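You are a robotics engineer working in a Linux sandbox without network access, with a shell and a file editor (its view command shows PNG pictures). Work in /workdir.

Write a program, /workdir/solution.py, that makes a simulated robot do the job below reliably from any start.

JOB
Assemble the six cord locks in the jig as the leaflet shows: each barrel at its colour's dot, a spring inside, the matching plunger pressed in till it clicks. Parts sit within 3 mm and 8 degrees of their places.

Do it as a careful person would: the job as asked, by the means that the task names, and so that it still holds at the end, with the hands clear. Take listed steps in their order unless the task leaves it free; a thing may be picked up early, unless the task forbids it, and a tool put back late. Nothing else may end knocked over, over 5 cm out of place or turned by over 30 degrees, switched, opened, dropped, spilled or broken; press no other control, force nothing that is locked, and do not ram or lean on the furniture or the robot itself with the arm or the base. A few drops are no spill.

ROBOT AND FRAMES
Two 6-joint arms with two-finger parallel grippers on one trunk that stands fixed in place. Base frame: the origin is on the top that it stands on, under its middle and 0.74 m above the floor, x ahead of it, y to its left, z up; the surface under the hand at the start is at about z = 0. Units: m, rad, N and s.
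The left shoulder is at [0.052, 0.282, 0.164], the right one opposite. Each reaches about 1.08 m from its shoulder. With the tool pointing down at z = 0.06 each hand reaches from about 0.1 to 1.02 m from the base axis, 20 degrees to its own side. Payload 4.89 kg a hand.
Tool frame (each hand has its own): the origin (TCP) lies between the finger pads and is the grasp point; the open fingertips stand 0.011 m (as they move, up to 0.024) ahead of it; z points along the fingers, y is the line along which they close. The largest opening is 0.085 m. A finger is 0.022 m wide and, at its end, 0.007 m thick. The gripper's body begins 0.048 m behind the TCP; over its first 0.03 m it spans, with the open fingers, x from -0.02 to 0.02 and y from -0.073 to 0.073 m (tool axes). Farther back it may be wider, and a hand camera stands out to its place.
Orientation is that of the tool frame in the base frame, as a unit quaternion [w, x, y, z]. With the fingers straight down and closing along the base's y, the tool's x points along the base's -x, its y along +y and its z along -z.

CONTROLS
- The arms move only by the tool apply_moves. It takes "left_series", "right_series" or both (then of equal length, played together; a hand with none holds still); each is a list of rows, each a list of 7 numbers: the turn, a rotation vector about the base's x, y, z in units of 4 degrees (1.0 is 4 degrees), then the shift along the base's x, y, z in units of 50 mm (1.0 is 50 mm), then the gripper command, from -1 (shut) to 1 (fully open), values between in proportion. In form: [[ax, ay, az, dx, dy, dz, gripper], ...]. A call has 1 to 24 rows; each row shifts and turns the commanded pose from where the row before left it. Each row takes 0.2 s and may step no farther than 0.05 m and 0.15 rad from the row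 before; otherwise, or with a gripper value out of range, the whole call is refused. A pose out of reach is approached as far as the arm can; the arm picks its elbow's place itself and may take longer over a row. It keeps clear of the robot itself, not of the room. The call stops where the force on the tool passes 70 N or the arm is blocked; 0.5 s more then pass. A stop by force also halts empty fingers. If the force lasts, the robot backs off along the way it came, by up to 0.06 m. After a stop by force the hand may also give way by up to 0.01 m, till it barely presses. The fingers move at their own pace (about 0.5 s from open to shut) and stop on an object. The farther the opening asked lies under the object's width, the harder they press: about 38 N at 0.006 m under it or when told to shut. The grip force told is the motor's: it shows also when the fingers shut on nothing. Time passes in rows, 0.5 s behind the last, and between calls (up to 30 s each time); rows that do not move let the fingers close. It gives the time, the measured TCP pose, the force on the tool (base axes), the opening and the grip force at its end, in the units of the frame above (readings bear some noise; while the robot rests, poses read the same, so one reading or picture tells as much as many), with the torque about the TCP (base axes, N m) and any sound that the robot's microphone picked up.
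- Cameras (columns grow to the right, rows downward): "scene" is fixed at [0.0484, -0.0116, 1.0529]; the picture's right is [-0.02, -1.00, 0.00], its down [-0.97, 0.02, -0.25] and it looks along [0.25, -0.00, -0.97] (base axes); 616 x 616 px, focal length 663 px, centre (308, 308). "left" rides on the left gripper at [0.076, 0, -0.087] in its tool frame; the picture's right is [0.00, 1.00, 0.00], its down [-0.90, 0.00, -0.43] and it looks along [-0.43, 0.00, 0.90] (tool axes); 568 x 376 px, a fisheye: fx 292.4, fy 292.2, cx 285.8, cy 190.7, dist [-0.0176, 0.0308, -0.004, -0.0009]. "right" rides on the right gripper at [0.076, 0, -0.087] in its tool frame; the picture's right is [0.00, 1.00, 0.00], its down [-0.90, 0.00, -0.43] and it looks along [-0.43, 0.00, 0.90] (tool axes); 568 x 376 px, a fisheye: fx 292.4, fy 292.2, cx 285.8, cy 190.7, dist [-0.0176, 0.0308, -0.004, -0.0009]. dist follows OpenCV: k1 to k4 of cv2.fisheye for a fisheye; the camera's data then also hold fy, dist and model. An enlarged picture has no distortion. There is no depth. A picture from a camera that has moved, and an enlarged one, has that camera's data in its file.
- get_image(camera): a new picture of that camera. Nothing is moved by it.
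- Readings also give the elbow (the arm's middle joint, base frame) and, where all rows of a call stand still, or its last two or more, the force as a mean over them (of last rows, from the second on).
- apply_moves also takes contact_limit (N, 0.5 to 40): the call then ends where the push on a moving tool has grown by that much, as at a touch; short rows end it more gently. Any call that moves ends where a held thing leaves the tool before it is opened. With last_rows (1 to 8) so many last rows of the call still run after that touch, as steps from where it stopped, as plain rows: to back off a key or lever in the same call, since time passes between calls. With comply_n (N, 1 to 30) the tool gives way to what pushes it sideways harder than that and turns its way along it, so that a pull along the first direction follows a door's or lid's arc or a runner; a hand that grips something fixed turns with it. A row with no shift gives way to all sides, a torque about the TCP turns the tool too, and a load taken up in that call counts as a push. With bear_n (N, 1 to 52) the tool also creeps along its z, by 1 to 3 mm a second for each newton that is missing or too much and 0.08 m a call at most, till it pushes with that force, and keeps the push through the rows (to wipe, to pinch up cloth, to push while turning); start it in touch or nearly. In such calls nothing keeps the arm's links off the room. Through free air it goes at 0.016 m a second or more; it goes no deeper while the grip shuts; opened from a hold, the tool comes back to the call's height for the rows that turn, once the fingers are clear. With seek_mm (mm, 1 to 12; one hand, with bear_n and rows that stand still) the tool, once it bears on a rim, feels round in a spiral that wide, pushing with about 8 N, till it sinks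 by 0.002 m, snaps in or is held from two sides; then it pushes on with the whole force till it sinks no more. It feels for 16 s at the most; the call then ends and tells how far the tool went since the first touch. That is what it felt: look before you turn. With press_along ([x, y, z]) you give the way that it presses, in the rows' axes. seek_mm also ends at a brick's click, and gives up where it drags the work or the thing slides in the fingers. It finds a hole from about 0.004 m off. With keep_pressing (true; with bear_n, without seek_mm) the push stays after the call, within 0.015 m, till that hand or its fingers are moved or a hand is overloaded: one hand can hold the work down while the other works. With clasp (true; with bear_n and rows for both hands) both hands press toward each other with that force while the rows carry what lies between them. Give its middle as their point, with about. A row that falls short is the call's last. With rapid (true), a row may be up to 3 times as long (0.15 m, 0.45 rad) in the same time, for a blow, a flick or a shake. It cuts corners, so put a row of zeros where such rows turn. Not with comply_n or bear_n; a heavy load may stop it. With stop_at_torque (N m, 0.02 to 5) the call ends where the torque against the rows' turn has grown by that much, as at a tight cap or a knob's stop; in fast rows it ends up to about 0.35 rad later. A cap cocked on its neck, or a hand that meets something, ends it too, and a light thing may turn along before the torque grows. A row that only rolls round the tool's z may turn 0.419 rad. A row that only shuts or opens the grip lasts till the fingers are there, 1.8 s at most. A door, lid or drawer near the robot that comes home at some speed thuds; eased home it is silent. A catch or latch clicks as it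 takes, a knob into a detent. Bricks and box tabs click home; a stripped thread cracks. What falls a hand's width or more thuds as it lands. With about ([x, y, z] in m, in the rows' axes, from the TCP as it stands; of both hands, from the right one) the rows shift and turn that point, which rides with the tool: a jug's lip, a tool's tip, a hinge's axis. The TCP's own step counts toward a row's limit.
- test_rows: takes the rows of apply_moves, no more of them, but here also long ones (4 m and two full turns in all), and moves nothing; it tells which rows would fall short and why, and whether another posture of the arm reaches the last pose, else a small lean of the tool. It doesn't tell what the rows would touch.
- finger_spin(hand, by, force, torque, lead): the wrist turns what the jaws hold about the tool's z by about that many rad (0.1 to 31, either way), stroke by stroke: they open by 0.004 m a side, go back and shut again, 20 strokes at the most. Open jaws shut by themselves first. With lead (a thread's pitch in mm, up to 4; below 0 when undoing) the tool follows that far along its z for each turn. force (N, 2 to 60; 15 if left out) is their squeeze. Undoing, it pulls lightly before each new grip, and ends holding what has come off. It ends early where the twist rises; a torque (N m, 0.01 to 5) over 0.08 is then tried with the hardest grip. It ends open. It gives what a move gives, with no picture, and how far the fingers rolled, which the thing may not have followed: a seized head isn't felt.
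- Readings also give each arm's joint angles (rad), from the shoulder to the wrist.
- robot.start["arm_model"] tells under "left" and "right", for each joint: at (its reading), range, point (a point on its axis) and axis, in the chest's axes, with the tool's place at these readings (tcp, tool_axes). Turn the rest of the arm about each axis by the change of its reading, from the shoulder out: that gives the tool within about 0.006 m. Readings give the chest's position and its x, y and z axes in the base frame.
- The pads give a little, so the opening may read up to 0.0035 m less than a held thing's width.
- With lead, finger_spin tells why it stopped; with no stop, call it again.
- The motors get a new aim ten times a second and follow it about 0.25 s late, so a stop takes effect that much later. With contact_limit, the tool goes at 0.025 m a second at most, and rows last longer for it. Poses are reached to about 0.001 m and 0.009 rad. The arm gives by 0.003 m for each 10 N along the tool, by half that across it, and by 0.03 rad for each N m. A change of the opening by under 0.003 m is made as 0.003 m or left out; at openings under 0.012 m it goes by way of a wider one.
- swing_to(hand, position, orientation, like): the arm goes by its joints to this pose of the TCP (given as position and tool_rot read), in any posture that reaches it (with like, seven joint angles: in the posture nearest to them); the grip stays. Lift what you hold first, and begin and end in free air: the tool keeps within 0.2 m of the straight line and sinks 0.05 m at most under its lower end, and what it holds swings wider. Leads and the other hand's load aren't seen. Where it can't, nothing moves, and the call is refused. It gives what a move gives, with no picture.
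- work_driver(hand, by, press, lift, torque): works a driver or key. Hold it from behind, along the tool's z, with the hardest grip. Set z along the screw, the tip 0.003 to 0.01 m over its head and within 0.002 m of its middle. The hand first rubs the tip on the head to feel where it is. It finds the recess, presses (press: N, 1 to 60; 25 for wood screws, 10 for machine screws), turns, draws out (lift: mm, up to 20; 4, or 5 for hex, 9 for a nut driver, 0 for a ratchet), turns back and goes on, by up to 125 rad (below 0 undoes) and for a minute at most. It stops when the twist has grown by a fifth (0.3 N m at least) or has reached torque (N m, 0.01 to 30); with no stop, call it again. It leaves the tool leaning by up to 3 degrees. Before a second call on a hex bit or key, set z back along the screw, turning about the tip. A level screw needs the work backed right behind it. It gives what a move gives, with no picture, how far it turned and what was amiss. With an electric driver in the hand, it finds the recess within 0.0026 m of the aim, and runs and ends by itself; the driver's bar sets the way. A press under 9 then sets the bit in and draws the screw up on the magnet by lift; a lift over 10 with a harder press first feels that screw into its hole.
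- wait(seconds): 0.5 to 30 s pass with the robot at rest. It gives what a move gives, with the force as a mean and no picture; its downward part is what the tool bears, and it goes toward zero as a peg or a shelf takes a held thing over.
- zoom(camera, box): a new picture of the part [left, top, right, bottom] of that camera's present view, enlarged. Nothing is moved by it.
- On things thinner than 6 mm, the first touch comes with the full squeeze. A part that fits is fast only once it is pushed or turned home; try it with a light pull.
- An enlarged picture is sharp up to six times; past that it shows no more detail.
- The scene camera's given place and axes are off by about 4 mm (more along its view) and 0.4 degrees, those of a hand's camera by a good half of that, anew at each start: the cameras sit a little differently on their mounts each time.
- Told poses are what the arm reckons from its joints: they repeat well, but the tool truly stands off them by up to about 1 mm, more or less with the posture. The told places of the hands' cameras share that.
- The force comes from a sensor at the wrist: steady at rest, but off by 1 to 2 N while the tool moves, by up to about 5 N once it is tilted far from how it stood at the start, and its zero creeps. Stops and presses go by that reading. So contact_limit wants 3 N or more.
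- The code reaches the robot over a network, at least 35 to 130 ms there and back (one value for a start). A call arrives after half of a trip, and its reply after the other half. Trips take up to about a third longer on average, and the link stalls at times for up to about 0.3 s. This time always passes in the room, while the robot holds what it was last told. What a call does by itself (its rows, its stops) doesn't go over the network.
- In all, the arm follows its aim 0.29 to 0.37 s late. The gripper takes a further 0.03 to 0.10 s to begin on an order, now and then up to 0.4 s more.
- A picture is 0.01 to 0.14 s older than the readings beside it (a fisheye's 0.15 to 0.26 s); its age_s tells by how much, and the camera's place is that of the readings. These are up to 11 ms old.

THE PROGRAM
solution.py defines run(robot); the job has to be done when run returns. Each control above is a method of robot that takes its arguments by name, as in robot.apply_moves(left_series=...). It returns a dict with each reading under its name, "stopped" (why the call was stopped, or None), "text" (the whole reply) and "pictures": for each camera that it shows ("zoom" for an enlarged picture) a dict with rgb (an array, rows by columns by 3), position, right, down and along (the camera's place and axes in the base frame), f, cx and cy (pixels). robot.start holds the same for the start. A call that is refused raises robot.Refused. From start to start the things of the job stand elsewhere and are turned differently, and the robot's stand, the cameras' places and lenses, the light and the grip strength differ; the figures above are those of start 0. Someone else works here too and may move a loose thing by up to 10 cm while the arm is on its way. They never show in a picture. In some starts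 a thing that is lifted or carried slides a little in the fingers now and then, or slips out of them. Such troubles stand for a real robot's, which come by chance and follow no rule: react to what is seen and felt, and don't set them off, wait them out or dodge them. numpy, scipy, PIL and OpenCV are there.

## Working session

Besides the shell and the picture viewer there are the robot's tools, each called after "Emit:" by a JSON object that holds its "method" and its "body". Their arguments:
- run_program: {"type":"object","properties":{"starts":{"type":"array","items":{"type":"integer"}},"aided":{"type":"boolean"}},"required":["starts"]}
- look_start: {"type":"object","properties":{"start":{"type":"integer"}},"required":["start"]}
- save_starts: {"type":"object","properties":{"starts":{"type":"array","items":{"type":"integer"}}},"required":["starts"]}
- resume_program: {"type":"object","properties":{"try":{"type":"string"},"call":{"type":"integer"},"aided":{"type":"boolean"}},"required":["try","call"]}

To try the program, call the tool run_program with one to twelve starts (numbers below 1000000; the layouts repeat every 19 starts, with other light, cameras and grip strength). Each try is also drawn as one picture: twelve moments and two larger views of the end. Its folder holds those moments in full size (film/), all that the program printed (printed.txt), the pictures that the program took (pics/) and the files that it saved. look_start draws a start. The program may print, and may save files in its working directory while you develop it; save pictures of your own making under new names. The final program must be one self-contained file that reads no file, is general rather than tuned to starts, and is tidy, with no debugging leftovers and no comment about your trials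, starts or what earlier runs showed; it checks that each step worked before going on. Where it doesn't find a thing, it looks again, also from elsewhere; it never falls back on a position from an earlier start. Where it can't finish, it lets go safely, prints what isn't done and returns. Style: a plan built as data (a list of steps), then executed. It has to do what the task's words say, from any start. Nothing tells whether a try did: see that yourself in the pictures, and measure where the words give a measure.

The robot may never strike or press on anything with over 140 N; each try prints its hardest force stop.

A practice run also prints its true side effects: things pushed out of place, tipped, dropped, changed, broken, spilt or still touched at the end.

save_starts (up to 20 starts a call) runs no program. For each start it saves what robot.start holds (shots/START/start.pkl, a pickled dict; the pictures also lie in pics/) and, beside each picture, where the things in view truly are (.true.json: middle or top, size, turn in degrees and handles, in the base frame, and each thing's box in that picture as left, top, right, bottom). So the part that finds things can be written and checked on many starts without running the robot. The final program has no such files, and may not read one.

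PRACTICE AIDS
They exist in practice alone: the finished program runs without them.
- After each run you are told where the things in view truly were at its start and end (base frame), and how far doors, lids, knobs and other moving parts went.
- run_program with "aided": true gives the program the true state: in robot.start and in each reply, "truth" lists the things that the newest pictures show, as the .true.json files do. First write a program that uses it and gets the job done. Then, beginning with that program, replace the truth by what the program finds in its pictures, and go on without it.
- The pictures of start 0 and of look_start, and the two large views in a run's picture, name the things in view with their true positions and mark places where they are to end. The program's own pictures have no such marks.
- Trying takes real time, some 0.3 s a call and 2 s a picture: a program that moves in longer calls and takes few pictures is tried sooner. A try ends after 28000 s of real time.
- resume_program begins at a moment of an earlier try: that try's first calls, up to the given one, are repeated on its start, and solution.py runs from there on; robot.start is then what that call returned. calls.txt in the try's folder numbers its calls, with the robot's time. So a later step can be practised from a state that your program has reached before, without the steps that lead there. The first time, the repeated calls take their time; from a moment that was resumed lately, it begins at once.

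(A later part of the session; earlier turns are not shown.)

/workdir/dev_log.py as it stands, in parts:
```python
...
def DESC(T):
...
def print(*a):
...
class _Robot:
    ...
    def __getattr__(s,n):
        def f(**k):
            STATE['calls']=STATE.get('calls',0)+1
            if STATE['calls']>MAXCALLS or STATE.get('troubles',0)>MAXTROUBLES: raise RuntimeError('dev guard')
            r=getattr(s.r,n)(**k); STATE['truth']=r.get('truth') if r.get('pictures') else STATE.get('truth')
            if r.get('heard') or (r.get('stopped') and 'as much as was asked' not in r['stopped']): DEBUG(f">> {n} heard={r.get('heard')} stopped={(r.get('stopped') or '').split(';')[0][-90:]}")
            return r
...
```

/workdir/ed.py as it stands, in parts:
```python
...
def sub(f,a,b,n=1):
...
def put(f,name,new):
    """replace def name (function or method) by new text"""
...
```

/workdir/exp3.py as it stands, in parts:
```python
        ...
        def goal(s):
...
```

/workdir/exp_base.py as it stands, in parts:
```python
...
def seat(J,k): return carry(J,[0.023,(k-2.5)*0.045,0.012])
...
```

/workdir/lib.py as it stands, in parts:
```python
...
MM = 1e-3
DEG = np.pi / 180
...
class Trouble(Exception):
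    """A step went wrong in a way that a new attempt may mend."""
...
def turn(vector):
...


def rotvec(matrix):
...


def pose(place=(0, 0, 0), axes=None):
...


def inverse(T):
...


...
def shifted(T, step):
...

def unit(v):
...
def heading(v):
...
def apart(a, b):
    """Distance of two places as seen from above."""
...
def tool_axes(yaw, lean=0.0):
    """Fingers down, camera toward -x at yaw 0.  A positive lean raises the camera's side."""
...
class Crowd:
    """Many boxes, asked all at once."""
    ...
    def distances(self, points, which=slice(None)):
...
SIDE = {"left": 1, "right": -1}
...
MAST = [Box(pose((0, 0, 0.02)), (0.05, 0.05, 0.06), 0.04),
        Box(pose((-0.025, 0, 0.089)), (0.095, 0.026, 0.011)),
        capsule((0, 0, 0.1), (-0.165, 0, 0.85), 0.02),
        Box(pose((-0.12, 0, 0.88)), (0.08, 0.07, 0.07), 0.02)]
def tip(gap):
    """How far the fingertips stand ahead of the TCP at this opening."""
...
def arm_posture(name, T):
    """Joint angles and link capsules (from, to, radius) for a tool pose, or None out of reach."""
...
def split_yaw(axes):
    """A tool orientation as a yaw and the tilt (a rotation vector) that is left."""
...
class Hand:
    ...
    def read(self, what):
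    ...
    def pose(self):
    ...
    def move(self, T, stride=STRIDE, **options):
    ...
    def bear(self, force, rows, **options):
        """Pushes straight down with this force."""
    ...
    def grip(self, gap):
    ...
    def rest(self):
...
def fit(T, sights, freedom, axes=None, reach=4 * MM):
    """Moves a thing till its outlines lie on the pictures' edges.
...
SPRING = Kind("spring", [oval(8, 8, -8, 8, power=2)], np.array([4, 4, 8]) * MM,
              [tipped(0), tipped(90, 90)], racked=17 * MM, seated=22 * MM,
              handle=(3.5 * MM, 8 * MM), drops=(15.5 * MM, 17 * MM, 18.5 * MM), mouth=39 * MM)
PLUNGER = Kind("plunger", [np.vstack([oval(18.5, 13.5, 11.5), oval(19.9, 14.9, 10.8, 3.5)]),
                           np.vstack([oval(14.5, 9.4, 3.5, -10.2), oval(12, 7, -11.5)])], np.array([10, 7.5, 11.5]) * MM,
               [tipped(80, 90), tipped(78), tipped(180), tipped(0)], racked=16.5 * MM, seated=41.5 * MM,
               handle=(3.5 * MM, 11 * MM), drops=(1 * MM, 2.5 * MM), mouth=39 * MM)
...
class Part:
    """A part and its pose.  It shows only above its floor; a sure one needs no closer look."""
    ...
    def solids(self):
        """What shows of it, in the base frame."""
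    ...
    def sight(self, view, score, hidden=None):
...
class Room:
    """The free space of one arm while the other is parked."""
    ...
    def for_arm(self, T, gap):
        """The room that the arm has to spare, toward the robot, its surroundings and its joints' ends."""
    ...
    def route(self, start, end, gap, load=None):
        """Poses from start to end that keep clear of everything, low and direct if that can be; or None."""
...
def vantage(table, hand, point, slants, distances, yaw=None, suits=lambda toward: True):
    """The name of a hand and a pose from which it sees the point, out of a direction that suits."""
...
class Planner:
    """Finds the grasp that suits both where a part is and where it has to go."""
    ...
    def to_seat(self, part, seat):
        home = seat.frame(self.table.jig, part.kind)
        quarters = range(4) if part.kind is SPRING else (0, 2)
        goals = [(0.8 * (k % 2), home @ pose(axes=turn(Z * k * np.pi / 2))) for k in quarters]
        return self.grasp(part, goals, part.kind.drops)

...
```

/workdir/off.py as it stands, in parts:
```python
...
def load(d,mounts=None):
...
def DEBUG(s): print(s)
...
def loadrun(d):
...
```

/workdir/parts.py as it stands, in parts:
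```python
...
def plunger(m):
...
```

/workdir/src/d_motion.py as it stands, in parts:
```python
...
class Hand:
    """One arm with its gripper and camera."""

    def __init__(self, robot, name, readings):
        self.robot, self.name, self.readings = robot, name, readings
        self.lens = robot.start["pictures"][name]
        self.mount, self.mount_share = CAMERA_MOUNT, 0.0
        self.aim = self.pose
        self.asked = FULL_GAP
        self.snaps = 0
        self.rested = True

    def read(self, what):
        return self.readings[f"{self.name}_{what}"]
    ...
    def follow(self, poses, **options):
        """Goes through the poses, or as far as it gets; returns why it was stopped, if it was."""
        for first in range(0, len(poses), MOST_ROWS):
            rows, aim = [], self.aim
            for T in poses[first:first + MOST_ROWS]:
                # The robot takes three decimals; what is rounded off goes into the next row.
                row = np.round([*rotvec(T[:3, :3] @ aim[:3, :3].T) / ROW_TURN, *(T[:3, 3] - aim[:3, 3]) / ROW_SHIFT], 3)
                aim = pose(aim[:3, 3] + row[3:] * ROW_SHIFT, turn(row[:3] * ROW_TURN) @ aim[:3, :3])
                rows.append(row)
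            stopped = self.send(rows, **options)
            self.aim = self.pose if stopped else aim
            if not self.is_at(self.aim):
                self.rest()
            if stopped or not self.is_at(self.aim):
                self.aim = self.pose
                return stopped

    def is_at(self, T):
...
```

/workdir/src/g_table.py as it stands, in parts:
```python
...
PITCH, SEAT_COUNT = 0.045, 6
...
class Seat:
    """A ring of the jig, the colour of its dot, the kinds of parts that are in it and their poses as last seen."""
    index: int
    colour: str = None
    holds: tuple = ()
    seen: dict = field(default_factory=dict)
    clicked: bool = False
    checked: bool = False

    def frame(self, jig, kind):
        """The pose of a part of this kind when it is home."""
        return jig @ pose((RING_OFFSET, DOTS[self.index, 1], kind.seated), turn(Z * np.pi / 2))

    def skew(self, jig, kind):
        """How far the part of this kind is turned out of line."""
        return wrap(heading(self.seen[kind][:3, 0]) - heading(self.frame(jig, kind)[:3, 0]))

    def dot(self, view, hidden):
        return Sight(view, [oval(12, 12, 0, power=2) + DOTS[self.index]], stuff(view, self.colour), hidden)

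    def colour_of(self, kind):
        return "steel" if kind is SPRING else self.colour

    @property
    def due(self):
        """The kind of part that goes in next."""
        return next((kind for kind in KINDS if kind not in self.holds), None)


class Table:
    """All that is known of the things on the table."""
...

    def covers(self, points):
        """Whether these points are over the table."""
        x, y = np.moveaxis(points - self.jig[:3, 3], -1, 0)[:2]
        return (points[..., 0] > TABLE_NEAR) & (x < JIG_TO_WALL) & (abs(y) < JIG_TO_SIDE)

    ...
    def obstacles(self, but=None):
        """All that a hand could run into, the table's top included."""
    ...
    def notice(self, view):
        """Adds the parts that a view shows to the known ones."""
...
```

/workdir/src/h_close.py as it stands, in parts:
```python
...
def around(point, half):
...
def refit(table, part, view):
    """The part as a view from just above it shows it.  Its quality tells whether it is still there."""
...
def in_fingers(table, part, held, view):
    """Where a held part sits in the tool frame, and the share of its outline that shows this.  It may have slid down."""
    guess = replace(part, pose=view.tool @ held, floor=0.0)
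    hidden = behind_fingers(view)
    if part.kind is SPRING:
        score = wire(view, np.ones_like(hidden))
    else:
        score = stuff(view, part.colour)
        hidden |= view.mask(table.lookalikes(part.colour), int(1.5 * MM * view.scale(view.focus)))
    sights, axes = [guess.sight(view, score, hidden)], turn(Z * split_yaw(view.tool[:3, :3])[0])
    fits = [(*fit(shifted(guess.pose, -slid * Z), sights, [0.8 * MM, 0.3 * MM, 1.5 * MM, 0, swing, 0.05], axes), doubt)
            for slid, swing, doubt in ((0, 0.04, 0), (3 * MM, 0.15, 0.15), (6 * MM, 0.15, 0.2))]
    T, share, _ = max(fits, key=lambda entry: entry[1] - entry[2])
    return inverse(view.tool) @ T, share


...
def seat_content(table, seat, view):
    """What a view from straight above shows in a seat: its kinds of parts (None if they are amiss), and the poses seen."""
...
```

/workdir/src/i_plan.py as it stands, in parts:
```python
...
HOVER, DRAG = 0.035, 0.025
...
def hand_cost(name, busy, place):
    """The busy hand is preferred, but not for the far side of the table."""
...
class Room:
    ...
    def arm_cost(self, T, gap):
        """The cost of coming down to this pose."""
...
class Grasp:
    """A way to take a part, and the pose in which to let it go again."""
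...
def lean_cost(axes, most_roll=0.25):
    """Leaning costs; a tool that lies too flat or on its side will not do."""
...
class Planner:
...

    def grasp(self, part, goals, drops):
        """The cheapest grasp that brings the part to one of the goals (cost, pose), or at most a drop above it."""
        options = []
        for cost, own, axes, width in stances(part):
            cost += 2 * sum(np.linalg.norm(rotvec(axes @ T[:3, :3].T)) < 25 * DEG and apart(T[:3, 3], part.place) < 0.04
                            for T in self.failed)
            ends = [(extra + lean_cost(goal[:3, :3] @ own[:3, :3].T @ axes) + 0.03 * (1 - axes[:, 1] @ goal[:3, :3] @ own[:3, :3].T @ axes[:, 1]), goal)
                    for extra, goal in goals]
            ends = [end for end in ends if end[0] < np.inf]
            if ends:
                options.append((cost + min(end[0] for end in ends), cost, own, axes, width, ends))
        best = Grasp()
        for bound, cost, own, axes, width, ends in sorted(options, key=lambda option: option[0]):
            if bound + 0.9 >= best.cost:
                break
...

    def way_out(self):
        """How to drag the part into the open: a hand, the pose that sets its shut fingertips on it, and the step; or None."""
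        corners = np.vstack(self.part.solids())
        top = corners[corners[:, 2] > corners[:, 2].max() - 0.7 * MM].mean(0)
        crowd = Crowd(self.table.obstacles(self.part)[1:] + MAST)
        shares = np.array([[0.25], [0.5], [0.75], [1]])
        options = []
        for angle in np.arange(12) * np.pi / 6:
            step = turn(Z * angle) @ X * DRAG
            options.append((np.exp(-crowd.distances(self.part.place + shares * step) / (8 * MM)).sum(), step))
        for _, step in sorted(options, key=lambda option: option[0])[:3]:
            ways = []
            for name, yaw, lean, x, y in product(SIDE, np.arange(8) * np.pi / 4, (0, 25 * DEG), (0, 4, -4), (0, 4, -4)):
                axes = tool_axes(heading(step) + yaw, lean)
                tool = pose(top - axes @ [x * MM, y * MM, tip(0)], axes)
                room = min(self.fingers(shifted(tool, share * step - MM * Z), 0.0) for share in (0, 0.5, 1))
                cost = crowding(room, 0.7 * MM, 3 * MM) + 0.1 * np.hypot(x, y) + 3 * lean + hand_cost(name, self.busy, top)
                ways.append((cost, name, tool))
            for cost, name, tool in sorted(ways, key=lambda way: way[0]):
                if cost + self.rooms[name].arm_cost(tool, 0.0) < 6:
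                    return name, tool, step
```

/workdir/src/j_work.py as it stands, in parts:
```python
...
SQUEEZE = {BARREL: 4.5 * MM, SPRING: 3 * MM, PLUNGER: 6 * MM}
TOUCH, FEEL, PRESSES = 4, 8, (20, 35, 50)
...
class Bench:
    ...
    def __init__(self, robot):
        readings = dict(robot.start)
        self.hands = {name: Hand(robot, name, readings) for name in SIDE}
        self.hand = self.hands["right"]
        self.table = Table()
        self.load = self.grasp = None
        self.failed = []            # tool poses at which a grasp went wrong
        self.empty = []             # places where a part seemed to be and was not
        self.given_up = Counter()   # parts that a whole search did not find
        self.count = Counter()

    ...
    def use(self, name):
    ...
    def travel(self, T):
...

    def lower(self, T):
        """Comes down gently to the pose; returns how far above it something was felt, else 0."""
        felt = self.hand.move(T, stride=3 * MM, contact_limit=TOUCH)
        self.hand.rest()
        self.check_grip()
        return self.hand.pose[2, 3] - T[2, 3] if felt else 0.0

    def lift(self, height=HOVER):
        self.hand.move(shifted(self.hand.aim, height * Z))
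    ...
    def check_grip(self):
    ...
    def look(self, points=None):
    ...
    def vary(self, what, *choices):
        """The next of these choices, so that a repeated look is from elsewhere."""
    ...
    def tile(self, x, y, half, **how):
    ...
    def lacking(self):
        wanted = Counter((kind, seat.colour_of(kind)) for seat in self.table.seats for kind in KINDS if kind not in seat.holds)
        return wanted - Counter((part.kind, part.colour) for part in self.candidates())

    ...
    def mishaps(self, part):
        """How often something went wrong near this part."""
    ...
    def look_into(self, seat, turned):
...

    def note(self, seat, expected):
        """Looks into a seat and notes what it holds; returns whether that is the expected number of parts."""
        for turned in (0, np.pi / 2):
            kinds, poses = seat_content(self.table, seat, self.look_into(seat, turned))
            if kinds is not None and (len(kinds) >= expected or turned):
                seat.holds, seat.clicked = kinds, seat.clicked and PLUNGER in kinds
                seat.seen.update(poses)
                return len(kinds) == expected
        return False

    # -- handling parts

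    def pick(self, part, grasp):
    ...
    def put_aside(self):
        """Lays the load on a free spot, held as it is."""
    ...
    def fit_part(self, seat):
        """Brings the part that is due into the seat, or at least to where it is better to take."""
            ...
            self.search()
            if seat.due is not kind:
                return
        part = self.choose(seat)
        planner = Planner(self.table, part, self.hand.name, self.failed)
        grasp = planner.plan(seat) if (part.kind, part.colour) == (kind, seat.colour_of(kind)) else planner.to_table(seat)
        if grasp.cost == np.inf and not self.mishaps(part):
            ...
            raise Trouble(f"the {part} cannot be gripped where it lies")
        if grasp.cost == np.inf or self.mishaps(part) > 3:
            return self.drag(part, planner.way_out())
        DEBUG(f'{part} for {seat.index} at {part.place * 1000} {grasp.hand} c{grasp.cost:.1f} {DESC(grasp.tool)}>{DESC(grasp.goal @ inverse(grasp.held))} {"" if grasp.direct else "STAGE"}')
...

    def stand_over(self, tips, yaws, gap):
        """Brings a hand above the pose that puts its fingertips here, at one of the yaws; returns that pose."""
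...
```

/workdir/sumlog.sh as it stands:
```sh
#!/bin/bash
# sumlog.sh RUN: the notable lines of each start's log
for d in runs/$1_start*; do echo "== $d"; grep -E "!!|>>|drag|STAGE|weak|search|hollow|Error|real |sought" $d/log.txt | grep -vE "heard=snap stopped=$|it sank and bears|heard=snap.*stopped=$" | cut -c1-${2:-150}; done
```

View /workdir/v/a.png

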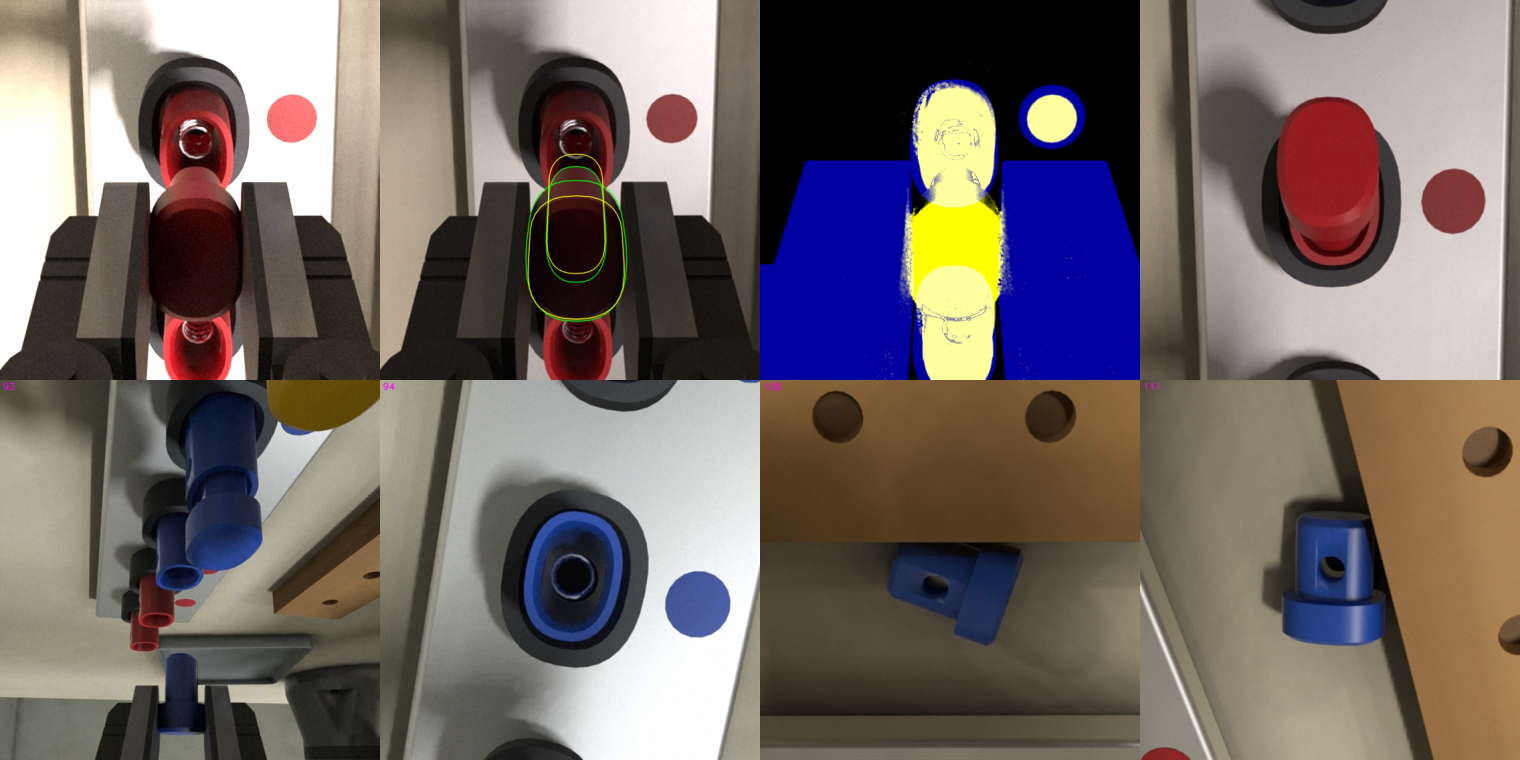

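```bash
cd /workdir && grep -A34 "blue plunger for 3" runs/023_start46/log.txt | head -36 | grep -vE "top barrel" | cut -c1-170; cat > t9.py <<'E'
exec(open('off.py').read())
V=loadrun('47')
for k in (17,18,19,20):
    v=V[k]; print(k,v.hand,v.tag,v.tool[:3,3]*1000,split_yaw(v.tool[:3,:3])[0]/DEG,split_yaw(v.tool[:3,:3])[1]/DEG, arm_posture(v.hand,v.tool)[0])
v=V[18]; tb=v.table
class H: name=v.hand; aim=v.tool; gap=v.gap
part=min(tb.parts,key=lambda p:apart(p.place,v.focus)); print(part,part.place,part.sure,part.quality)
name,T=vantage(tb,H,part.place,np.array([25,-25,12,35])*DEG,[0.21,0.27,0.35],suits=lambda toward: toward @ unit(v.eye - part.place) < 0.77)
R=Room(tb,name); print(name,T[:3,3],split_yaw(T[:3,:3]),arm_posture(name,T)[0],R.for_arm(T,v.gap))
r=R.route(v.tool,T,v.gap)
for T in r: print(T[:3,3],arm_posture(name,T)[0],round(R.for_arm(T,v.gap),4))
E
python3 t9.py
```

```text
[668 v78 c461] blue plunger for 3 at [ 413.1 -231.1    7.1] left c3.5 -132/40>9/-40 
[680 v79 c466] refit [ 0.3 -0.2 -0. ] -0 q 0.89
[687 v79 c471] grip gap 19.5 of 20.0 F 18.6 off [ 0.6 -0.   0.3]
[688 v79 c473] >> apply_moves heard=None stopped=stopped in row 16 (left hand): the held thing left the tool
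[692 v79 c473] weak gap 13.5 asked 14.0 F 0.0
[692 v79 c473] !! set the plunger in seat 4: it is not in the fingers
[729 v89 c504] survey 10 views 3 parts racks 2 tray True lacking []
[739 v91 c510] inspect blue plunger -> blue plunger [ 359.5 -108.7   11.3] axis [ 4.9 -8.7 -0.7] x [-2.3 -0.5 -9.7] q 0.90
[739 v91 c510] blue plunger for 3 at [ 359.5 -108.7   11.3] right c2.8 -61/45>103/-49 
[744 v92 c514] refit [-0.2 -0.1 -0. ] 0 q 0.93
[751 v92 c519] grip gap 14.9 of 15.7 F 17.6 off [-0.5  0.   0.9]
[761 v93 c524] TRUE held blue plunger [ 0.4 -1.6 -0.6] tilt 1 yaw -70.0
[761 v93 c524] held [ 0.6 -0.4  0.6] [-1.9 -6.4 -1.7] share 0.92
[761 v93 c524] seat [-0.4 -0.1  0. ] share 0.44
[765 v93 c527] lower short 6.4 of 8.0 at [-0.1  0.3  6.4]
[765 v93 c528] >> apply_moves heard=None stopped=stopped in row 2 (right hand): it sank and bears again, or is held from two sides
[774 v93 c528] sought at [1.1 1.4 0.3]
[780 v94 c533] TRUE blue barrel [345  92  26] y-91.0 t0; small spring [345  92  22] y159.0 t0
[780 v94 c533] content 3 blue holds 2 dark 0.10 ring 5.7 rim 157
[784 v95 c536] TRUE blue barrel [345  92  26] y-91.0 t0; small spring [345  92  22] y159.0 t0
[784 v95 c536] content 3 blue holds 2 dark 0.12 ring 3.8 rim 114
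[784 v95 c536] !! set the plunger in seat 4: it does not sit in its seat
[824 v105 c568] survey 10 views 3 parts racks 2 tray True lacking []
[834 v107 c574] inspect blue plunger -> blue plunger [277.8 107.5   6.8] axis [2.8 9.5 1.7] x [-9.6  2.7  0.7] q 0.92
[834 v107 c574] !! set the plunger in seat 4: the blue plunger cannot be gripped where it lies
[847 v109 c580] inspect blue plunger -> blue plunger [277.8 107.3   6.9] axis [2.8 9.5 1.7] x [-9.6  2.7  0.4] q 0.91
[847 v109 c580] drag blue plunger left 75/0 by [ 12.5 -21.7   0. ]
[867 v109 c586] dragged [ 12.3 -21.7  -6. ] [-0.3, -0.4, 0.7]
[878 v112 c596] inspect blue plunger -> blue plunger [276.9 106.7   6.7] axis [2.7 9.5 1.7] x [-9.6  2.5  1.2] q 0.94
[878 v112 c596] !! set the plunger in seat 4: the blue plunger cannot be gripped where it lies
[892 v114 c602] inspect blue plunger -> blue plunger [277.  106.9   6.7] axis [2.7 9.5 1.7] x [-9.6  2.5  1.3] q 0.94
[892 v114 c602] drag blue plunger left 75/0 by [ 12.5 -21.7   0. ]
[909 v114 c607] dragged [ 12.2 -22.2  -7.2] [-0.3, -0.4, 0.8]
[921 v117 c617] inspect blue plunger -> blue plunger [276.8 106.5   6.6] axis [2.5 9.5 1.7] x [-9.6  2.3  1.3] q 0.94
17 left look_into [245.2 -96.  118.2] -88.67293449591746 [-0.273 12.906 -0.031] [ 1.028  0.345  1.73   1.876  1.678 -0.51 ]
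18 left inspect [252.2 355.4 134.2] -43.859822238351434 [0.011 0.812 0.   ] [-0.377 -0.898  2.6    1.696  1.584 -1.143]
19 left inspect [254.2 357.4 133.8] -38.572946370427225 [-0.162  1.069 -0.002] [-0.382 -0.882  2.597  1.703  1.586 -1.055]
20 left inspect [254.9 358.5 133.9] -37.07228502139668 [0.221 0.719 0.001] [-0.39  -0.891  2.6    1.706  1.584 -1.037]
yellow barrel [0.23  0.377 0.017] False 0.6152946672189549
left [0.248 0.377 0.137] (np.float64(-3.1216927975910065), array([-0.   , -0.384, -0.   ])) [-0.351 -0.531  2.446  1.55   1.693  2.833] 0.02168521259712719
[0.252 0.355 0.163] [-0.377 -0.909  2.528  1.613  1.584 -1.143] 0.027
[0.252 0.355 0.191] [-0.377 -0.91   2.455  1.539  1.584 -1.143] 0.027
[0.252 0.355 0.22 ] [-0.377 -0.904  2.381  1.471  1.584 -1.143] 0.027
[0.252 0.355 0.22 ] [-0.377 -0.904  2.381  1.471  1.584 -1.143] 0.027
[0.252 0.356 0.22 ] [-0.402 -0.92   2.385  1.465  1.571 -1.032] 0.027
[0.252 0.357 0.22 ] [-0.425 -0.937  2.389  1.46   1.56  -0.919] 0.027
[0.252 0.358 0.22 ] [-0.444 -0.955  2.394  1.458  1.551 -0.803] 0.027
[0.252 0.358 0.22 ] [-0.46  -0.973  2.399  1.458  1.545 -0.683] 0.027
[0.251 0.359 0.22 ] [-0.47  -0.99   2.405  1.461  1.542 -0.558] 0.027
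[0.251 0.36  0.22 ] [-0.475 -1.005  2.411  1.468  1.543 -0.427] 0.027
[0.251 0.361 0.22 ] [-0.471 -1.018  2.417  1.478  1.548 -0.288] 0.027
[0.251 0.361 0.22 ] [-0.46  -1.026  2.422  1.491  1.557 -0.142] 0.027
[0.251 0.362 0.22 ] [-0.441 -1.029  2.427  1.507  1.572  0.012] 0.027
[0.251 0.363 0.22 ] [-0.413 -1.026  2.431  1.526  1.592  0.174] 0.027
[0.25  0.364 0.22 ] [-0.379 -1.017  2.433  1.545  1.617  0.342] 0.027
[0.25  0.364 0.22 ] [-0.341 -1.002  2.434  1.563  1.645  0.513] 0.027
[0.25  0.365 0.22 ] [-0.301 -0.982  2.432  1.577  1.676  0.687] 0.027
[0.25  0.366 0.22 ] [-0.261 -0.957  2.429  1.587  1.707  0.861] 0.027
[0.25  0.367 0.22 ] [-0.225 -0.929  2.422  1.591  1.736  1.033] 0.027
[0.25  0.367 0.22 ] [-0.193 -0.898  2.413  1.589  1.763  1.201] 0.027
[0.249 0.368 0.22 ] [-0.166 -0.866  2.403  1.58   1.786  1.365] 0.027
[0.249 0.369 0.22 ] [-0.147 -0.834  2.39   1.567  1.803  1.524] 0.027
[0.249 0.37  0.22 ] [-0.135 -0.801  2.376  1.549  1.816  1.676] 0.027
[0.249 0.371 0.22 ] [-0.13  -0.77   2.361  1.527  1.823  1.821] 0.027
[0.249 0.371 0.22 ] [-0.132 -0.739  2.345  1.503  1.825  1.96 ] 0.027
[0.249 0.372 0.22 ] [-0.14  -0.711  2.33   1.477  1.822  2.092] 0.027
[0.249 0.373 0.22 ] [-0.155 -0.684  2.315  1.451  1.814  2.217] 0.027
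[0.248 0.374 0.22 ] [-0.175 -0.661  2.301  1.424  1.802  2.335] 0.027
[0.248 0.374 0.22 ] [-0.201 -0.64   2.287  1.397  1.786  2.446] 0.027
[0.248 0.375 0.22 ] [-0.232 -0.622  2.276  1.371  1.767  2.552] 0.027
[0.248 0.376 0.22 ] [-0.267 -0.608  2.266  1.346  1.744  2.651] 0.027
[0.248 0.377 0.22 ] [-0.307 -0.597  2.259  1.321  1.72   2.745] 0.027
[0.248 0.377 0.22 ] [-0.351 -0.59   2.253  1.298  1.693  2.833] 0.0217
[0.248 0.377 0.22 ] [-0.351 -0.59   2.253  1.298  1.693  2.833] 0.0217
[0.248 0.377 0.192] [-0.351 -0.579  2.32   1.376  1.693  2.833] 0.0217
[0.248 0.377 0.165] [-0.351 -0.56   2.384  1.459  1.693  2.833] 0.0217
[0.248 0.377 0.137] [-0.351 -0.531  2.446  1.55   1.693  2.833] 0.0217
[0.248 0.377 0.137] [-0.351 -0.531  2.446  1.55   1.693  2.833] 0.0217
```

```bash
cd /workdir && cat > t9.py <<'E'
exec(open('off.py').read())
rows=[]
for d in sorted(glob.glob('runs/02[123]_*')):
  E=pickle.load(open(d+'/views.pkl','rb'))
  for k,e in enumerate(E):
    if e['tag']=='line_up' and e['truth']:
        P=e['tool']@e['load'][2]; T=[t for t in e['truth'] if e['load'][0] in t['name']]
        if not T: continue
        t=min(T,key=lambda t:np.linalg.norm(t['centre']-P[:3,3])); off=(t['centre']-P[:3,3])*1000
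        if np.linalg.norm(off)>20: continue
        yaw=(t['yaw']-heading(P[:3,0])/DEG+90)%180-90 if e['load'][0]!='spring' else 0
        rows.append((np.linalg.norm(off),t['tilt'],yaw))
        if np.linalg.norm(off)>1.9 or t['tilt']>2 or abs(yaw)>6: print(d[5:],k,e['load'][0],off.round(1),t['tilt'],round(yaw),'lean',round(split_yaw(e['tool'][:3,:3])[1][1]/DEG))
print(len(rows))
E
python3 t9.py; grep -A3 "weak gap 14" runs/023_*/log.txt | cut -d/ -f2- | cut -c1-130
```

```text
021_start0 80 plunger [-0.1  0.   0.2] 0 10 lean 0
021_start15 16 barrel [0.1 0.7 0.4] 0 -9 lean 0
021_start15 25 barrel [ 0.8  0.8 -0. ] 0 -10 lean 0
021_start15 64 plunger [-0.5  0.5 -0.6] 2 -9 lean -45
022_start2 68 plunger [ 0.  -0.6  0.8] 1 -7 lean -50
023_start41 92 plunger [ 0.  -0.4  0.7] 0 -11 lean 0
023_start41 101 plunger [-0.6 -0.7 -0.2] 3 5 lean -40
023_start44 28 barrel [-0.5  0.7  0.6] 0 -11 lean 0
023_start45 195 plunger [ 0.1  1.  14.2] 5 -6 lean -40
023_start45 196 plunger [ 0.3 -0.1 15.8] 4 -7 lean -40
023_start46 93 plunger [ 0.4 -1.6 -0.6] 1 20 lean -49
023_start46 132 plunger [0.6 0.2 0.5] 1 7 lean -45
194
023_start41/log.txt:[754 v91 c552] weak gap 14.8 asked 8.9 F 0.3
023_start41/log.txt-[760 v92 c555] TRUE held red plunger [ 0.  -0.4  0.7] tilt 0 yaw -101.0
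023_start41/log.txt-[760 v92 c555] held [-0.2  0.3 -0.4] [0.  0.5 2. ] share 0.85
023_start41/log.txt-[760 v92 c555] seat [ 0. -0. -0.] share 0.81
--
023_start44/log.txt:[123 v21 c88] weak gap 14.9 asked 10.4 F 0.0
023_start44/log.txt-[127 v22 c91] TRUE held yellow barrel [-0.1  1.1  0.6] tilt 0 yaw -90.0
023_start44/log.txt-[127 v22 c91] held [-0.1 -0.  -0.1] [ 0.2 -0.1 -1.2] share 0.93
023_start44/log.txt-[127 v22 c91] seat [-0.8  0.3 -0. ] share 1.00
```

```bash
cd /workdir && cat > t9.py <<'E'
exec(open('off.py').read())
out=[]
for d in sorted(glob.glob('runs/02[123]_*')):
  E=pickle.load(open(d+'/views.pkl','rb'))
  for k,e in enumerate(E):
    if e['tag']=='line_up' and e['truth'] and e['load'][0]=='plunger' and abs(split_yaw(e['tool'][:3,:3])[1][1])>0.4:
        P=e['tool']@e['load'][2]; T=[t for t in e['truth'] if e['load'][0] in t['name']]
        if not T: continue
        t=min(T,key=lambda t:np.linalg.norm(t['centre']-P[:3,3])); off=(t['centre']-P[:3,3])*1000
        if np.linalg.norm(off)>5: continue
        ty=heading(e['tool'][:3,1])/DEG
        out.append((round((heading(P[:3,0])/DEG-ty+45)%90-45),round((t['yaw']-ty+45)%90-45),t['tilt'],round(e['gap']*1000,1)))
print(sorted(out))
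E
python3 t9.py
```

```text
[(-13, 7, 1, 14.9), (-11, -8, 1, 19.5), (-9, -11, 1, 19.6), (-9, -8, 1, 19.7), (-8, -12, 1, 19.5), (-8, -11, 0, 19.5), (-8, -10, 0, 19.5), (-8, -9, 0, 19.5), (-8, -8, 0, 19.5), (-8, -8, 1, 19.6), (-7, -8, 1, 19.5), (-7, -7, 0, 19.7), (-6, -11, 1, 19.6), (-6, -10, 0, 19.5), (-6, -10, 0, 19.7), (-5, -7, 1, 19.5), (-4, -11, 1, 19.5), (-4, -8, 0, 19.5), (-3, -11, 2, 19.5), (-1, 0, 1, 20.1), (0, -1, 1, 14.7), (0, 1, 1, 19.9), (2, 1, 1, 20.0), (5, 7, 0, 19.6), (5, 8, 0, 19.6), (5, 11, 1, 19.5), (5, 12, 1, 19.5), (6, 10, 1, 19.6), (6, 11, 1, 19.7), (7, 6, 0, 19.8), (7, 7, 0, 19.5), (7, 8, 0, 19.6), (7, 8, 0, 19.6), (7, 8, 0, 19.6), (7, 11, 2, 19.5), (8, 8, 1, 19.6), (8, 13, 3, 19.6), (9, 8, 0, 19.6), (9, 8, 1, 19.5), (9, 9, 0, 19.5), (9, 11, 1, 19.5)]
```

```bash
cd /workdir
cat > e1.py <<'E'
from ed import *
sub('h_close.py','''    sights, axes = [guess.sight(view, score, hidden)], turn(Z * split_yaw(view.tool[:3, :3])[0])
    fits = [(*fit(shifted(guess.pose, -slid * Z), sights, [0.8 * MM, 0.3 * MM, 1.5 * MM, 0, swing, 0.05], axes), doubt)
            for slid, swing, doubt in ((0, 0.04, 0), (3 * MM, 0.15, 0.15), (6 * MM, 0.15, 0.2))]
    T, share, _ = max(fits, key=lambda entry: entry[1] - entry[2])
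''','''    T, share = fit(guess.pose, [guess.sight(view, score, hidden)], [0.8 * MM, 0.3 * MM, 1.5 * MM, 0, 0.02, 0.05],
                   turn(Z * split_yaw(view.tool[:3, :3])[0]), reach=5 * MM)
''')
sub('g_table.py','''    clicked: bool = False
''','''    cocked: bool = False
    clicked: bool = False
''')
put('i_plan.py','way_out','''
    def way_out(self):
        """A rough pinch, from any side, that draws the part into the open."""
        part, best = self.part, Grasp()
        crowd = Crowd(self.table.obstacles(part)[1:] + MAST)
        shares = np.array([[0.25], [0.5], [0.75], [1]])
        steps = sorted(turn(np.outer(np.arange(12), Z) * np.pi / 6) @ X * DRAG,
                       key=lambda step: np.exp(-crowd.distances(part.place + shares * step) / (8 * MM)).sum())
        for lean, yaw in product(np.array([0, 20, -20, 40, -40]) * DEG, np.arange(24) * np.pi / 12):
            axes = tool_axes(yaw, lean)
            across = (np.vstack(part.solids()) - part.place) @ axes[:, 1]
            middle, width = part.place + axes[:, 1] * (across.max() + across.min()) / 2, np.ptp(across)
            for x, depth in product((0, 4, -4, 7, -7, 9.5, -9.5), (3, 1, -1.5)):
                tool = pose(middle - axes @ [x * MM, 0, tip(width) - depth * MM], axes)
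                cost = lean_cost(axes) + (x / 7) ** 2 + (3 - depth) ** 2 / 5 + 2 * self.failures(axes, part)
                taking, opening = self.taking(tool, width) if cost < best.cost else (np.inf, 0)
                for (rank, step), name in product(enumerate(steps[:4]), SIDE) if cost + taking < best.cost else ():
                    total = cost + taking + 0.3 * rank + hand_cost(name, self.busy, middle)
                    way = [shifted(tool, share * step + MM * Z) for share in shares]
                    if total < best.cost and all(self.fingers(T, opening) > 0.7 * MM for T in way):
                        total += self.rooms[name].arm_cost(tool, opening) + self.rooms[name].arm_cost(way[-1], opening) / 2
                        held = inverse(tool) @ part.pose
                        best = min(best, Grasp(total, name, tool, held, width, opening, way[-1] @ held), key=lambda grasp: grasp.cost)
        return best
''')
sub('i_plan.py','''            cost += 2 * sum(np.linalg.norm(rotvec(axes @ T[:3, :3].T)) < 25 * DEG and apart(T[:3, 3], part.place) < 0.04
                            for T in self.failed)
''','''            cost += 2 * self.failures(axes, part)
''')
sub('i_plan.py','''    def grasp(self, part''','''    def failures(self, axes, part):
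        """How often a grasp like this has gone wrong."""
        return sum(apart(T[:3, 3], part.place) < 0.04 and np.linalg.norm(rotvec(axes @ T[:3, :3].T)) < 25 * DEG for T in self.failed)

    def grasp(self, part''')
put('j_work.py','pick','''
    def reach_for(self, part, grasp):
        """Brings the open fingers round the part, as a last look shows it; returns the part as seen and the pose aimed at."""
        self.failed.append(grasp.tool)
        self.use(grasp.hand)
        self.hand.grip(grasp.opening)
        up = unit(Z - grasp.tool[2, 1] * grasp.tool[:3, 1])
        self.travel(shifted(grasp.tool, HOVER * up))
        seen = refit(self.table, part, self.look(around(part.place, 0.018)))
        DEBUG(f'refit {(seen.place - part.place) * 1000} {rotvec(seen.pose[:3, :3] @ part.pose[:3, :3].T)[2] / DEG:.0f} q {seen.quality:.2f}')
        self.table.parts.remove(part)
        if seen.quality < 0.6:
            self.empty.append(part.place)
            raise Trouble(f"the {part} is no longer there")
        tool = seen.pose @ inverse(part.pose) @ grasp.tool
        self.hand.move(shifted(tool, 0.6 * HOVER * up))
        short = self.lower(tool)
        if short > 1.5 * MM:
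            self.table.parts.append(replace(seen, sure=False))
            raise Trouble(f"the fingers met something {short / MM:.0f} mm too early")
        return seen, tool

    def pick(self, part, grasp):
        seen, tool = self.reach_for(part, grasp)
        self.hand.grip(grasp.width - SQUEEZE[part.kind])
        self.hand.rest()
        off_aim = (inverse(self.hand.pose) @ tool)[:3, 3] * [1, 0, 1]
        self.load, self.grasp = seen, replace(grasp, held=shifted(grasp.held, off_aim))
        DEBUG(f'grip gap {self.hand.gap * 1000:.1f} of {grasp.width * 1000:.1f} F {self.hand.read("finger_force")} off {off_aim * 1000}')
        self.check_grip()
        self.lift()
        self.failed.pop()
''')
put('j_work.py','drag','''
    def drag(self, part, pinch):
        """Draws a part that cannot be gripped well into the open, and looks where it has got to."""
        if pinch.cost == np.inf:
            raise Trouble(f"the {part} cannot be reached")
        step = pinch.goal[:3, 3] - part.place
        DEBUG(f'drag {part} {pinch.hand} c{pinch.cost:.1f} {DESC(pinch.tool)} by {step * 1000}')
        self.reach_for(part, pinch)
        self.hand.grip(2 * part.kind.half.min() - 3 * MM)
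        self.hand.move(shifted(self.hand.aim, step), stride=3 * MM, contact_limit=FEEL)
        DEBUG(f'dragged {(self.hand.pose - pinch.tool)[:3, 3] * 1000} {self.hand.read("force")} gap {self.hand.gap}')
        self.hand.grip(pinch.opening)
        self.lift()
        self.table.notice(self.tile(*(part.place + step / 2)[:2], 0.05, slants=[0, 15], distances=[0.25, 0.33]))
''')
sub('j_work.py','''        if grasp.cost == np.inf or self.mishaps(part) > 3:
''','''        if grasp.cost == np.inf:
''')
put('j_work.py','note','''
    def note(self, seat, expected):
        """Looks into a seat and notes what it holds; returns whether that is the expected number of parts."""
        for turned in (0, np.pi / 2):
            kinds, poses = seat_content(self.table, seat, self.look_into(seat, turned))
            seat.cocked = kinds is None and seat.due is PLUNGER
            if kinds is not None and (len(kinds) >= expected or turned):
                seat.holds, seat.clicked = kinds, seat.clicked and PLUNGER in kinds
                seat.seen.update(poses)
                return len(kinds) == expected
        return False
''')
sub('j_work.py','''for seat in self.table.seats for kind in KINDS if kind not in seat.holds)''','''for seat in self.table.seats
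                         for kind in KINDS if kind not in seat.holds and not seat.cocked)''')
sub('j_work.py','''            if seat.due is not kind:
                return
''','''        if seat.due is not kind:
            return
        if seat.cocked:
            return self.settle(seat)
''')
put('j_work.py','press','''
    def touch_plunger(self, seat):
        """Sets the shut fingertips on the plunger."""
        top = seat.frame(self.table.jig, PLUNGER)[:3, 3] + PLUNGER.half[2] * Z
        self.lower(shifted(self.stand_over(top, np.arange(4) * np.pi / 2, 0.0), -3 * MM * Z))

    def settle(self, seat):
        """Rights a cocked plunger with a light push or, if that has not helped, takes it out again."""
        snaps, home = self.hand.snaps, seat.frame(self.table.jig, PLUNGER)
        DEBUG('settle')
        if self.vary(seat, True, False):
            self.touch_plunger(seat)
            self.hand.bear(FEEL, 8)
            self.lift()
        else:
            self.lower(self.stand_over(home[:3, 3], heading(home[:3, 0]) + np.array([0, np.pi]), 0.04))
            self.hand.grip(0.006)
            self.load = Part(PLUNGER, seat.colour, home)
            self.grasp = Grasp(held=inverse(self.hand.pose) @ home, width=self.hand.gap)
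            self.lift()
            self.put_aside()
        self.note(seat, len(KINDS))

    def press(self, seat):
        """Presses the plunger, harder and harder, till it clicks."""
        snaps = self.hand.snaps
        self.touch_plunger(seat)
        for force in PRESSES:
            if self.hand.snaps == snaps:
                self.hand.bear(force, 8)
                DEBUG(f'press {seat.index} force {force} {self.hand.read("force")} z {(self.hand.pose[2, 3] - tip(0)) * 1000:.1f} snaps {self.hand.snaps - snaps}')
        self.lift(0.025)
        seat.clicked = self.hand.snaps > snaps
        if not seat.clicked:
            raise Trouble("it did not click")
''')
E
python3 e1.py; grep -n "snaps\|clicked" src/*.py | cut -c1-170
```

```text
src/d_motion.py:34:        self.snaps = 0
src/d_motion.py:51:        self.snaps += "snap" in str(reply.get("heard"))
src/g_table.py:80:    clicked: bool = False
src/j_work.py:214:                seat.holds, seat.clicked = kinds, seat.clicked and PLUNGER in kinds
src/j_work.py:283:        kind, snaps = self.load.kind, self.hand.snaps
src/j_work.py:290:            if short > 2 * MM and self.hand.snaps == snaps:
src/j_work.py:295:            seat.clicked = kind is PLUNGER and self.hand.snaps > snaps
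src/j_work.py:296:            if short < depth / 2 or seat.clicked:
src/j_work.py:388:        snaps, home = self.hand.snaps, seat.frame(self.table.jig, PLUNGER)
src/j_work.py:405:        snaps = self.hand.snaps
src/j_work.py:408:            if self.hand.snaps == snaps:
src/j_work.py:410:                DEBUG(f'press {seat.index} force {force} {self.hand.read("force")} z {(self.hand.pose[2, 3] - tip(0)) * 1000:.1f} snaps {self.hand.snaps
src/j_work.py:412:        seat.clicked = self.hand.snaps > snaps
src/j_work.py:413:        if not seat.clicked:
src/j_work.py:473:        press = Step(f"press the plunger {where}", partial(bench.press, seat), lambda: seat.clicked, plunger)
```

```bash
cd /workdir && cat > e1.py <<'E'
from ed import *
sub('d_motion.py','''    """One arm with its gripper and camera."""

    def __init__(self, robot, name, readings):
        self.robot, self.name, self.readings = robot, name, readings
''','''    """One arm with its gripper and camera.  It reports where it is when a snap is heard."""

    def __init__(self, robot, name, readings, report_snap):
        self.robot, self.name, self.readings, self.report_snap = robot, name, readings, report_snap
''')
sub('d_motion.py','''        self.snaps = 0
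''','')
sub('d_motion.py','''        self.snaps += "snap" in str(reply.get("heard"))
''','''        if "snap" in str(reply.get("heard")):
            self.report_snap(self.read("position"))
''')
sub('g_table.py','''    def covers(self''','''    def note_snap(self, place):
        for seat in self.seats:
            seat.clicked |= SPRING in seat.holds and apart(seat.frame(self.jig, PLUNGER)[:3, 3], place) < PITCH / 2

    def covers(self''')
sub('j_work.py','''        self.hands = {name: Hand(robot, name, readings) for name in SIDE}
        self.hand = self.hands["right"]
        self.table = Table()
''','''        self.table = Table()
        self.hands = {name: Hand(robot, name, readings, self.table.note_snap) for name in SIDE}
        self.hand = self.hands["right"]
''')
sub('j_work.py','kind, snaps = self.load.kind, self.hand.snaps','kind = self.load.kind')
sub('j_work.py','short > 2 * MM and self.hand.snaps == snaps:','short > 2 * MM and not seat.clicked:')
sub('j_work.py','''            seat.clicked = kind is PLUNGER and self.hand.snaps > snaps
''','')
sub('j_work.py','snaps, home = self.hand.snaps, seat.frame','home = seat.frame')
put('j_work.py','press','''
    def press(self, seat):
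        """Presses the plunger, harder and harder, till it clicks."""
        self.touch_plunger(seat)
        for force in PRESSES:
            if not seat.clicked:
                self.hand.bear(force, 8)
                DEBUG(f'press {seat.index} force {force} {self.hand.read("force")} z {(self.hand.pose[2, 3] - tip(0)) * 1000:.1f} {seat.clicked}')
        self.lift(0.025)
        if not seat.clicked:
            raise Trouble("it did not click")
''')
put('j_work.py','lower','''
    def lower(self, T):
        """Comes down gently to the pose, or till something is felt; returns how far above the pose that is."""
        self.hand.move(T, stride=3 * MM, contact_limit=TOUCH)
        self.hand.rest()
        self.check_grip()
        return self.hand.pose[2, 3] - T[2, 3]
''')
sub('d_motion.py','''            if stopped or not self.is_at(self.aim):
''','''            if stopped or not self.is_at(self.aim):
                if not stopped: DEBUG(f'SHORT {self.name} aim {self.aim[:3, 3] * 1000} {DESC(self.aim)} is {self.pose[:3, 3] * 1000} {DESC(self.pose)} J {np.round(self.read("joint angles"), 2).tolist()} {STATE["text"][:420]}')
''')
s=open('dev_log.py').read()
s=s.replace("STATE['truth']=r.get('truth')","STATE['text']=r.get('text') if n=='apply_moves' else STATE.get('text'); STATE['truth']=r.get('truth')")
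open('dev_log.py','w').write(s)
E
python3 e1.py; sed -i 's/grep -E "!!|>>|/grep -E "!!|>>|SHORT|settle|/' sumlog.sh; echo "MAXTROUBLES=1" > dev_x.py; ./build.sh dev_log.py dev_x.py; cat > t9.py <<'E'
exec(open('off.py').read())
for d,k,at in (('runs/023_start46',109,(.277,.107)),('runs/021_start15',67,(.322,-.092))):
    V=loadrun(d); tb=V[k].table
    part=min(tb.parts,key=lambda p:apart(p.place,at))
    t=time.time(); P=Planner(tb,part,'left',[]); g=P.way_out(); print(g.cost,g.hand,time.time()-t)
    if g.cost<np.inf: print(split_yaw(g.tool[:3,:3]),g.held[:3,3]*1000,tip(g.width),g.width,g.opening,(g.goal-part.pose)[:3,3]*1000)
E
python3 t9.py
```

```text
1.0270143132260432 left 0.5140070915222168
(np.float64(0.0), array([0., 0., 0.])) [ 7.    -0.555 20.904] 0.023904023002851216 0.02647200869033857 0.038472008690338566 [ 12.5   -21.651   1.   ]
0.9995472907876694 left 0.7100260257720947
(np.float64(-1.832595714594046), array([-0.   ,  0.349, -0.   ])) [ 4.    -0.557 20.989] 0.023989423116629556 0.02511827514091236 0.03711827514091236 [-21.651 -12.5     1.   ]
```

Emit:
{"method": "run_program", "body": {"starts": [47], "aided": true}}

```text
start 47: the program ran to its end; ended at 874 s after 589 calls; force stops 0; side effects: none; picture: runs/024_start47/film.png
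truly, at the start (base frame, m): red barrel middle [0.276, 0.386, 0.018], turned -69.0 degrees; red barrel middle [0.222, 0.42, 0.018], turned -91.0 degrees; blue barrel middle [0.242, 0.332, 0.018], turned -74.0 degrees; blue barrel middle [0.266, 0.43, 0.018], turned -57.0 degrees; small spring middle [0.188, 0.063, 0.008], turned -149.0 degrees; yellow barrel middle [0.232, 0.376, 0.018], turned -83.0 degrees; yellow barrel middle [0.286, 0.343, 0.018], turned -66.0 degrees; red plunger middle [0.15, -0.218, 0.017], turned -90.0 degrees; red plunger middle [0.392, -0.132, 0.007], turned 46.0 degrees; blue plunger middle [0.167, -0.129, 0.007], turned 82.0 degrees; blue plunger middle [0.264, -0.206, 0.007], turned 145.0 degrees; yellow plunger middle [0.15, -0.263, 0.017], turned -90.0 degrees; yellow plunger middle [0.331, -0.038, 0.007], turned 141.0 degrees; leaflet middle [0.468, 0.165, 0.133], turned -92.0 degrees; spring holder middle [0.145, 0.07, 0.007], turned -90.0 degrees
truly, at the end (base frame, m): red barrel middle [0.245, 0.137, 0.026], turned -91.0 degrees; red barrel middle [0.245, 0.182, 0.026], turned -91.0 degrees; blue barrel middle [0.245, 0.093, 0.026], turned 91.0 degrees; small spring middle [0.245, 0.137, 0.022], turned -3.0 degrees; blue barrel middle [0.245, 0.048, 0.026], turned -90.0 degrees; yellow barrel middle [0.245, 0.003, 0.026], turned 90.0 degrees; yellow barrel middle [0.245, -0.042, 0.026], turned -90.0 degrees; red plunger middle [0.245, 0.137, 0.042], turned -91.0 degrees; red plunger middle [0.245, 0.182, 0.042], turned 89.0 degrees; blue plunger middle [0.245, 0.048, 0.042], turned 91.0 degrees; blue plunger middle [0.245, 0.093, 0.042], turned 91.0 degrees; yellow plunger middle [0.245, -0.042, 0.042], turned -91.0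 degrees; yellow plunger middle [0.245, 0.003, 0.042], turned 91.0 degrees
All six cord locks are assembled.
```

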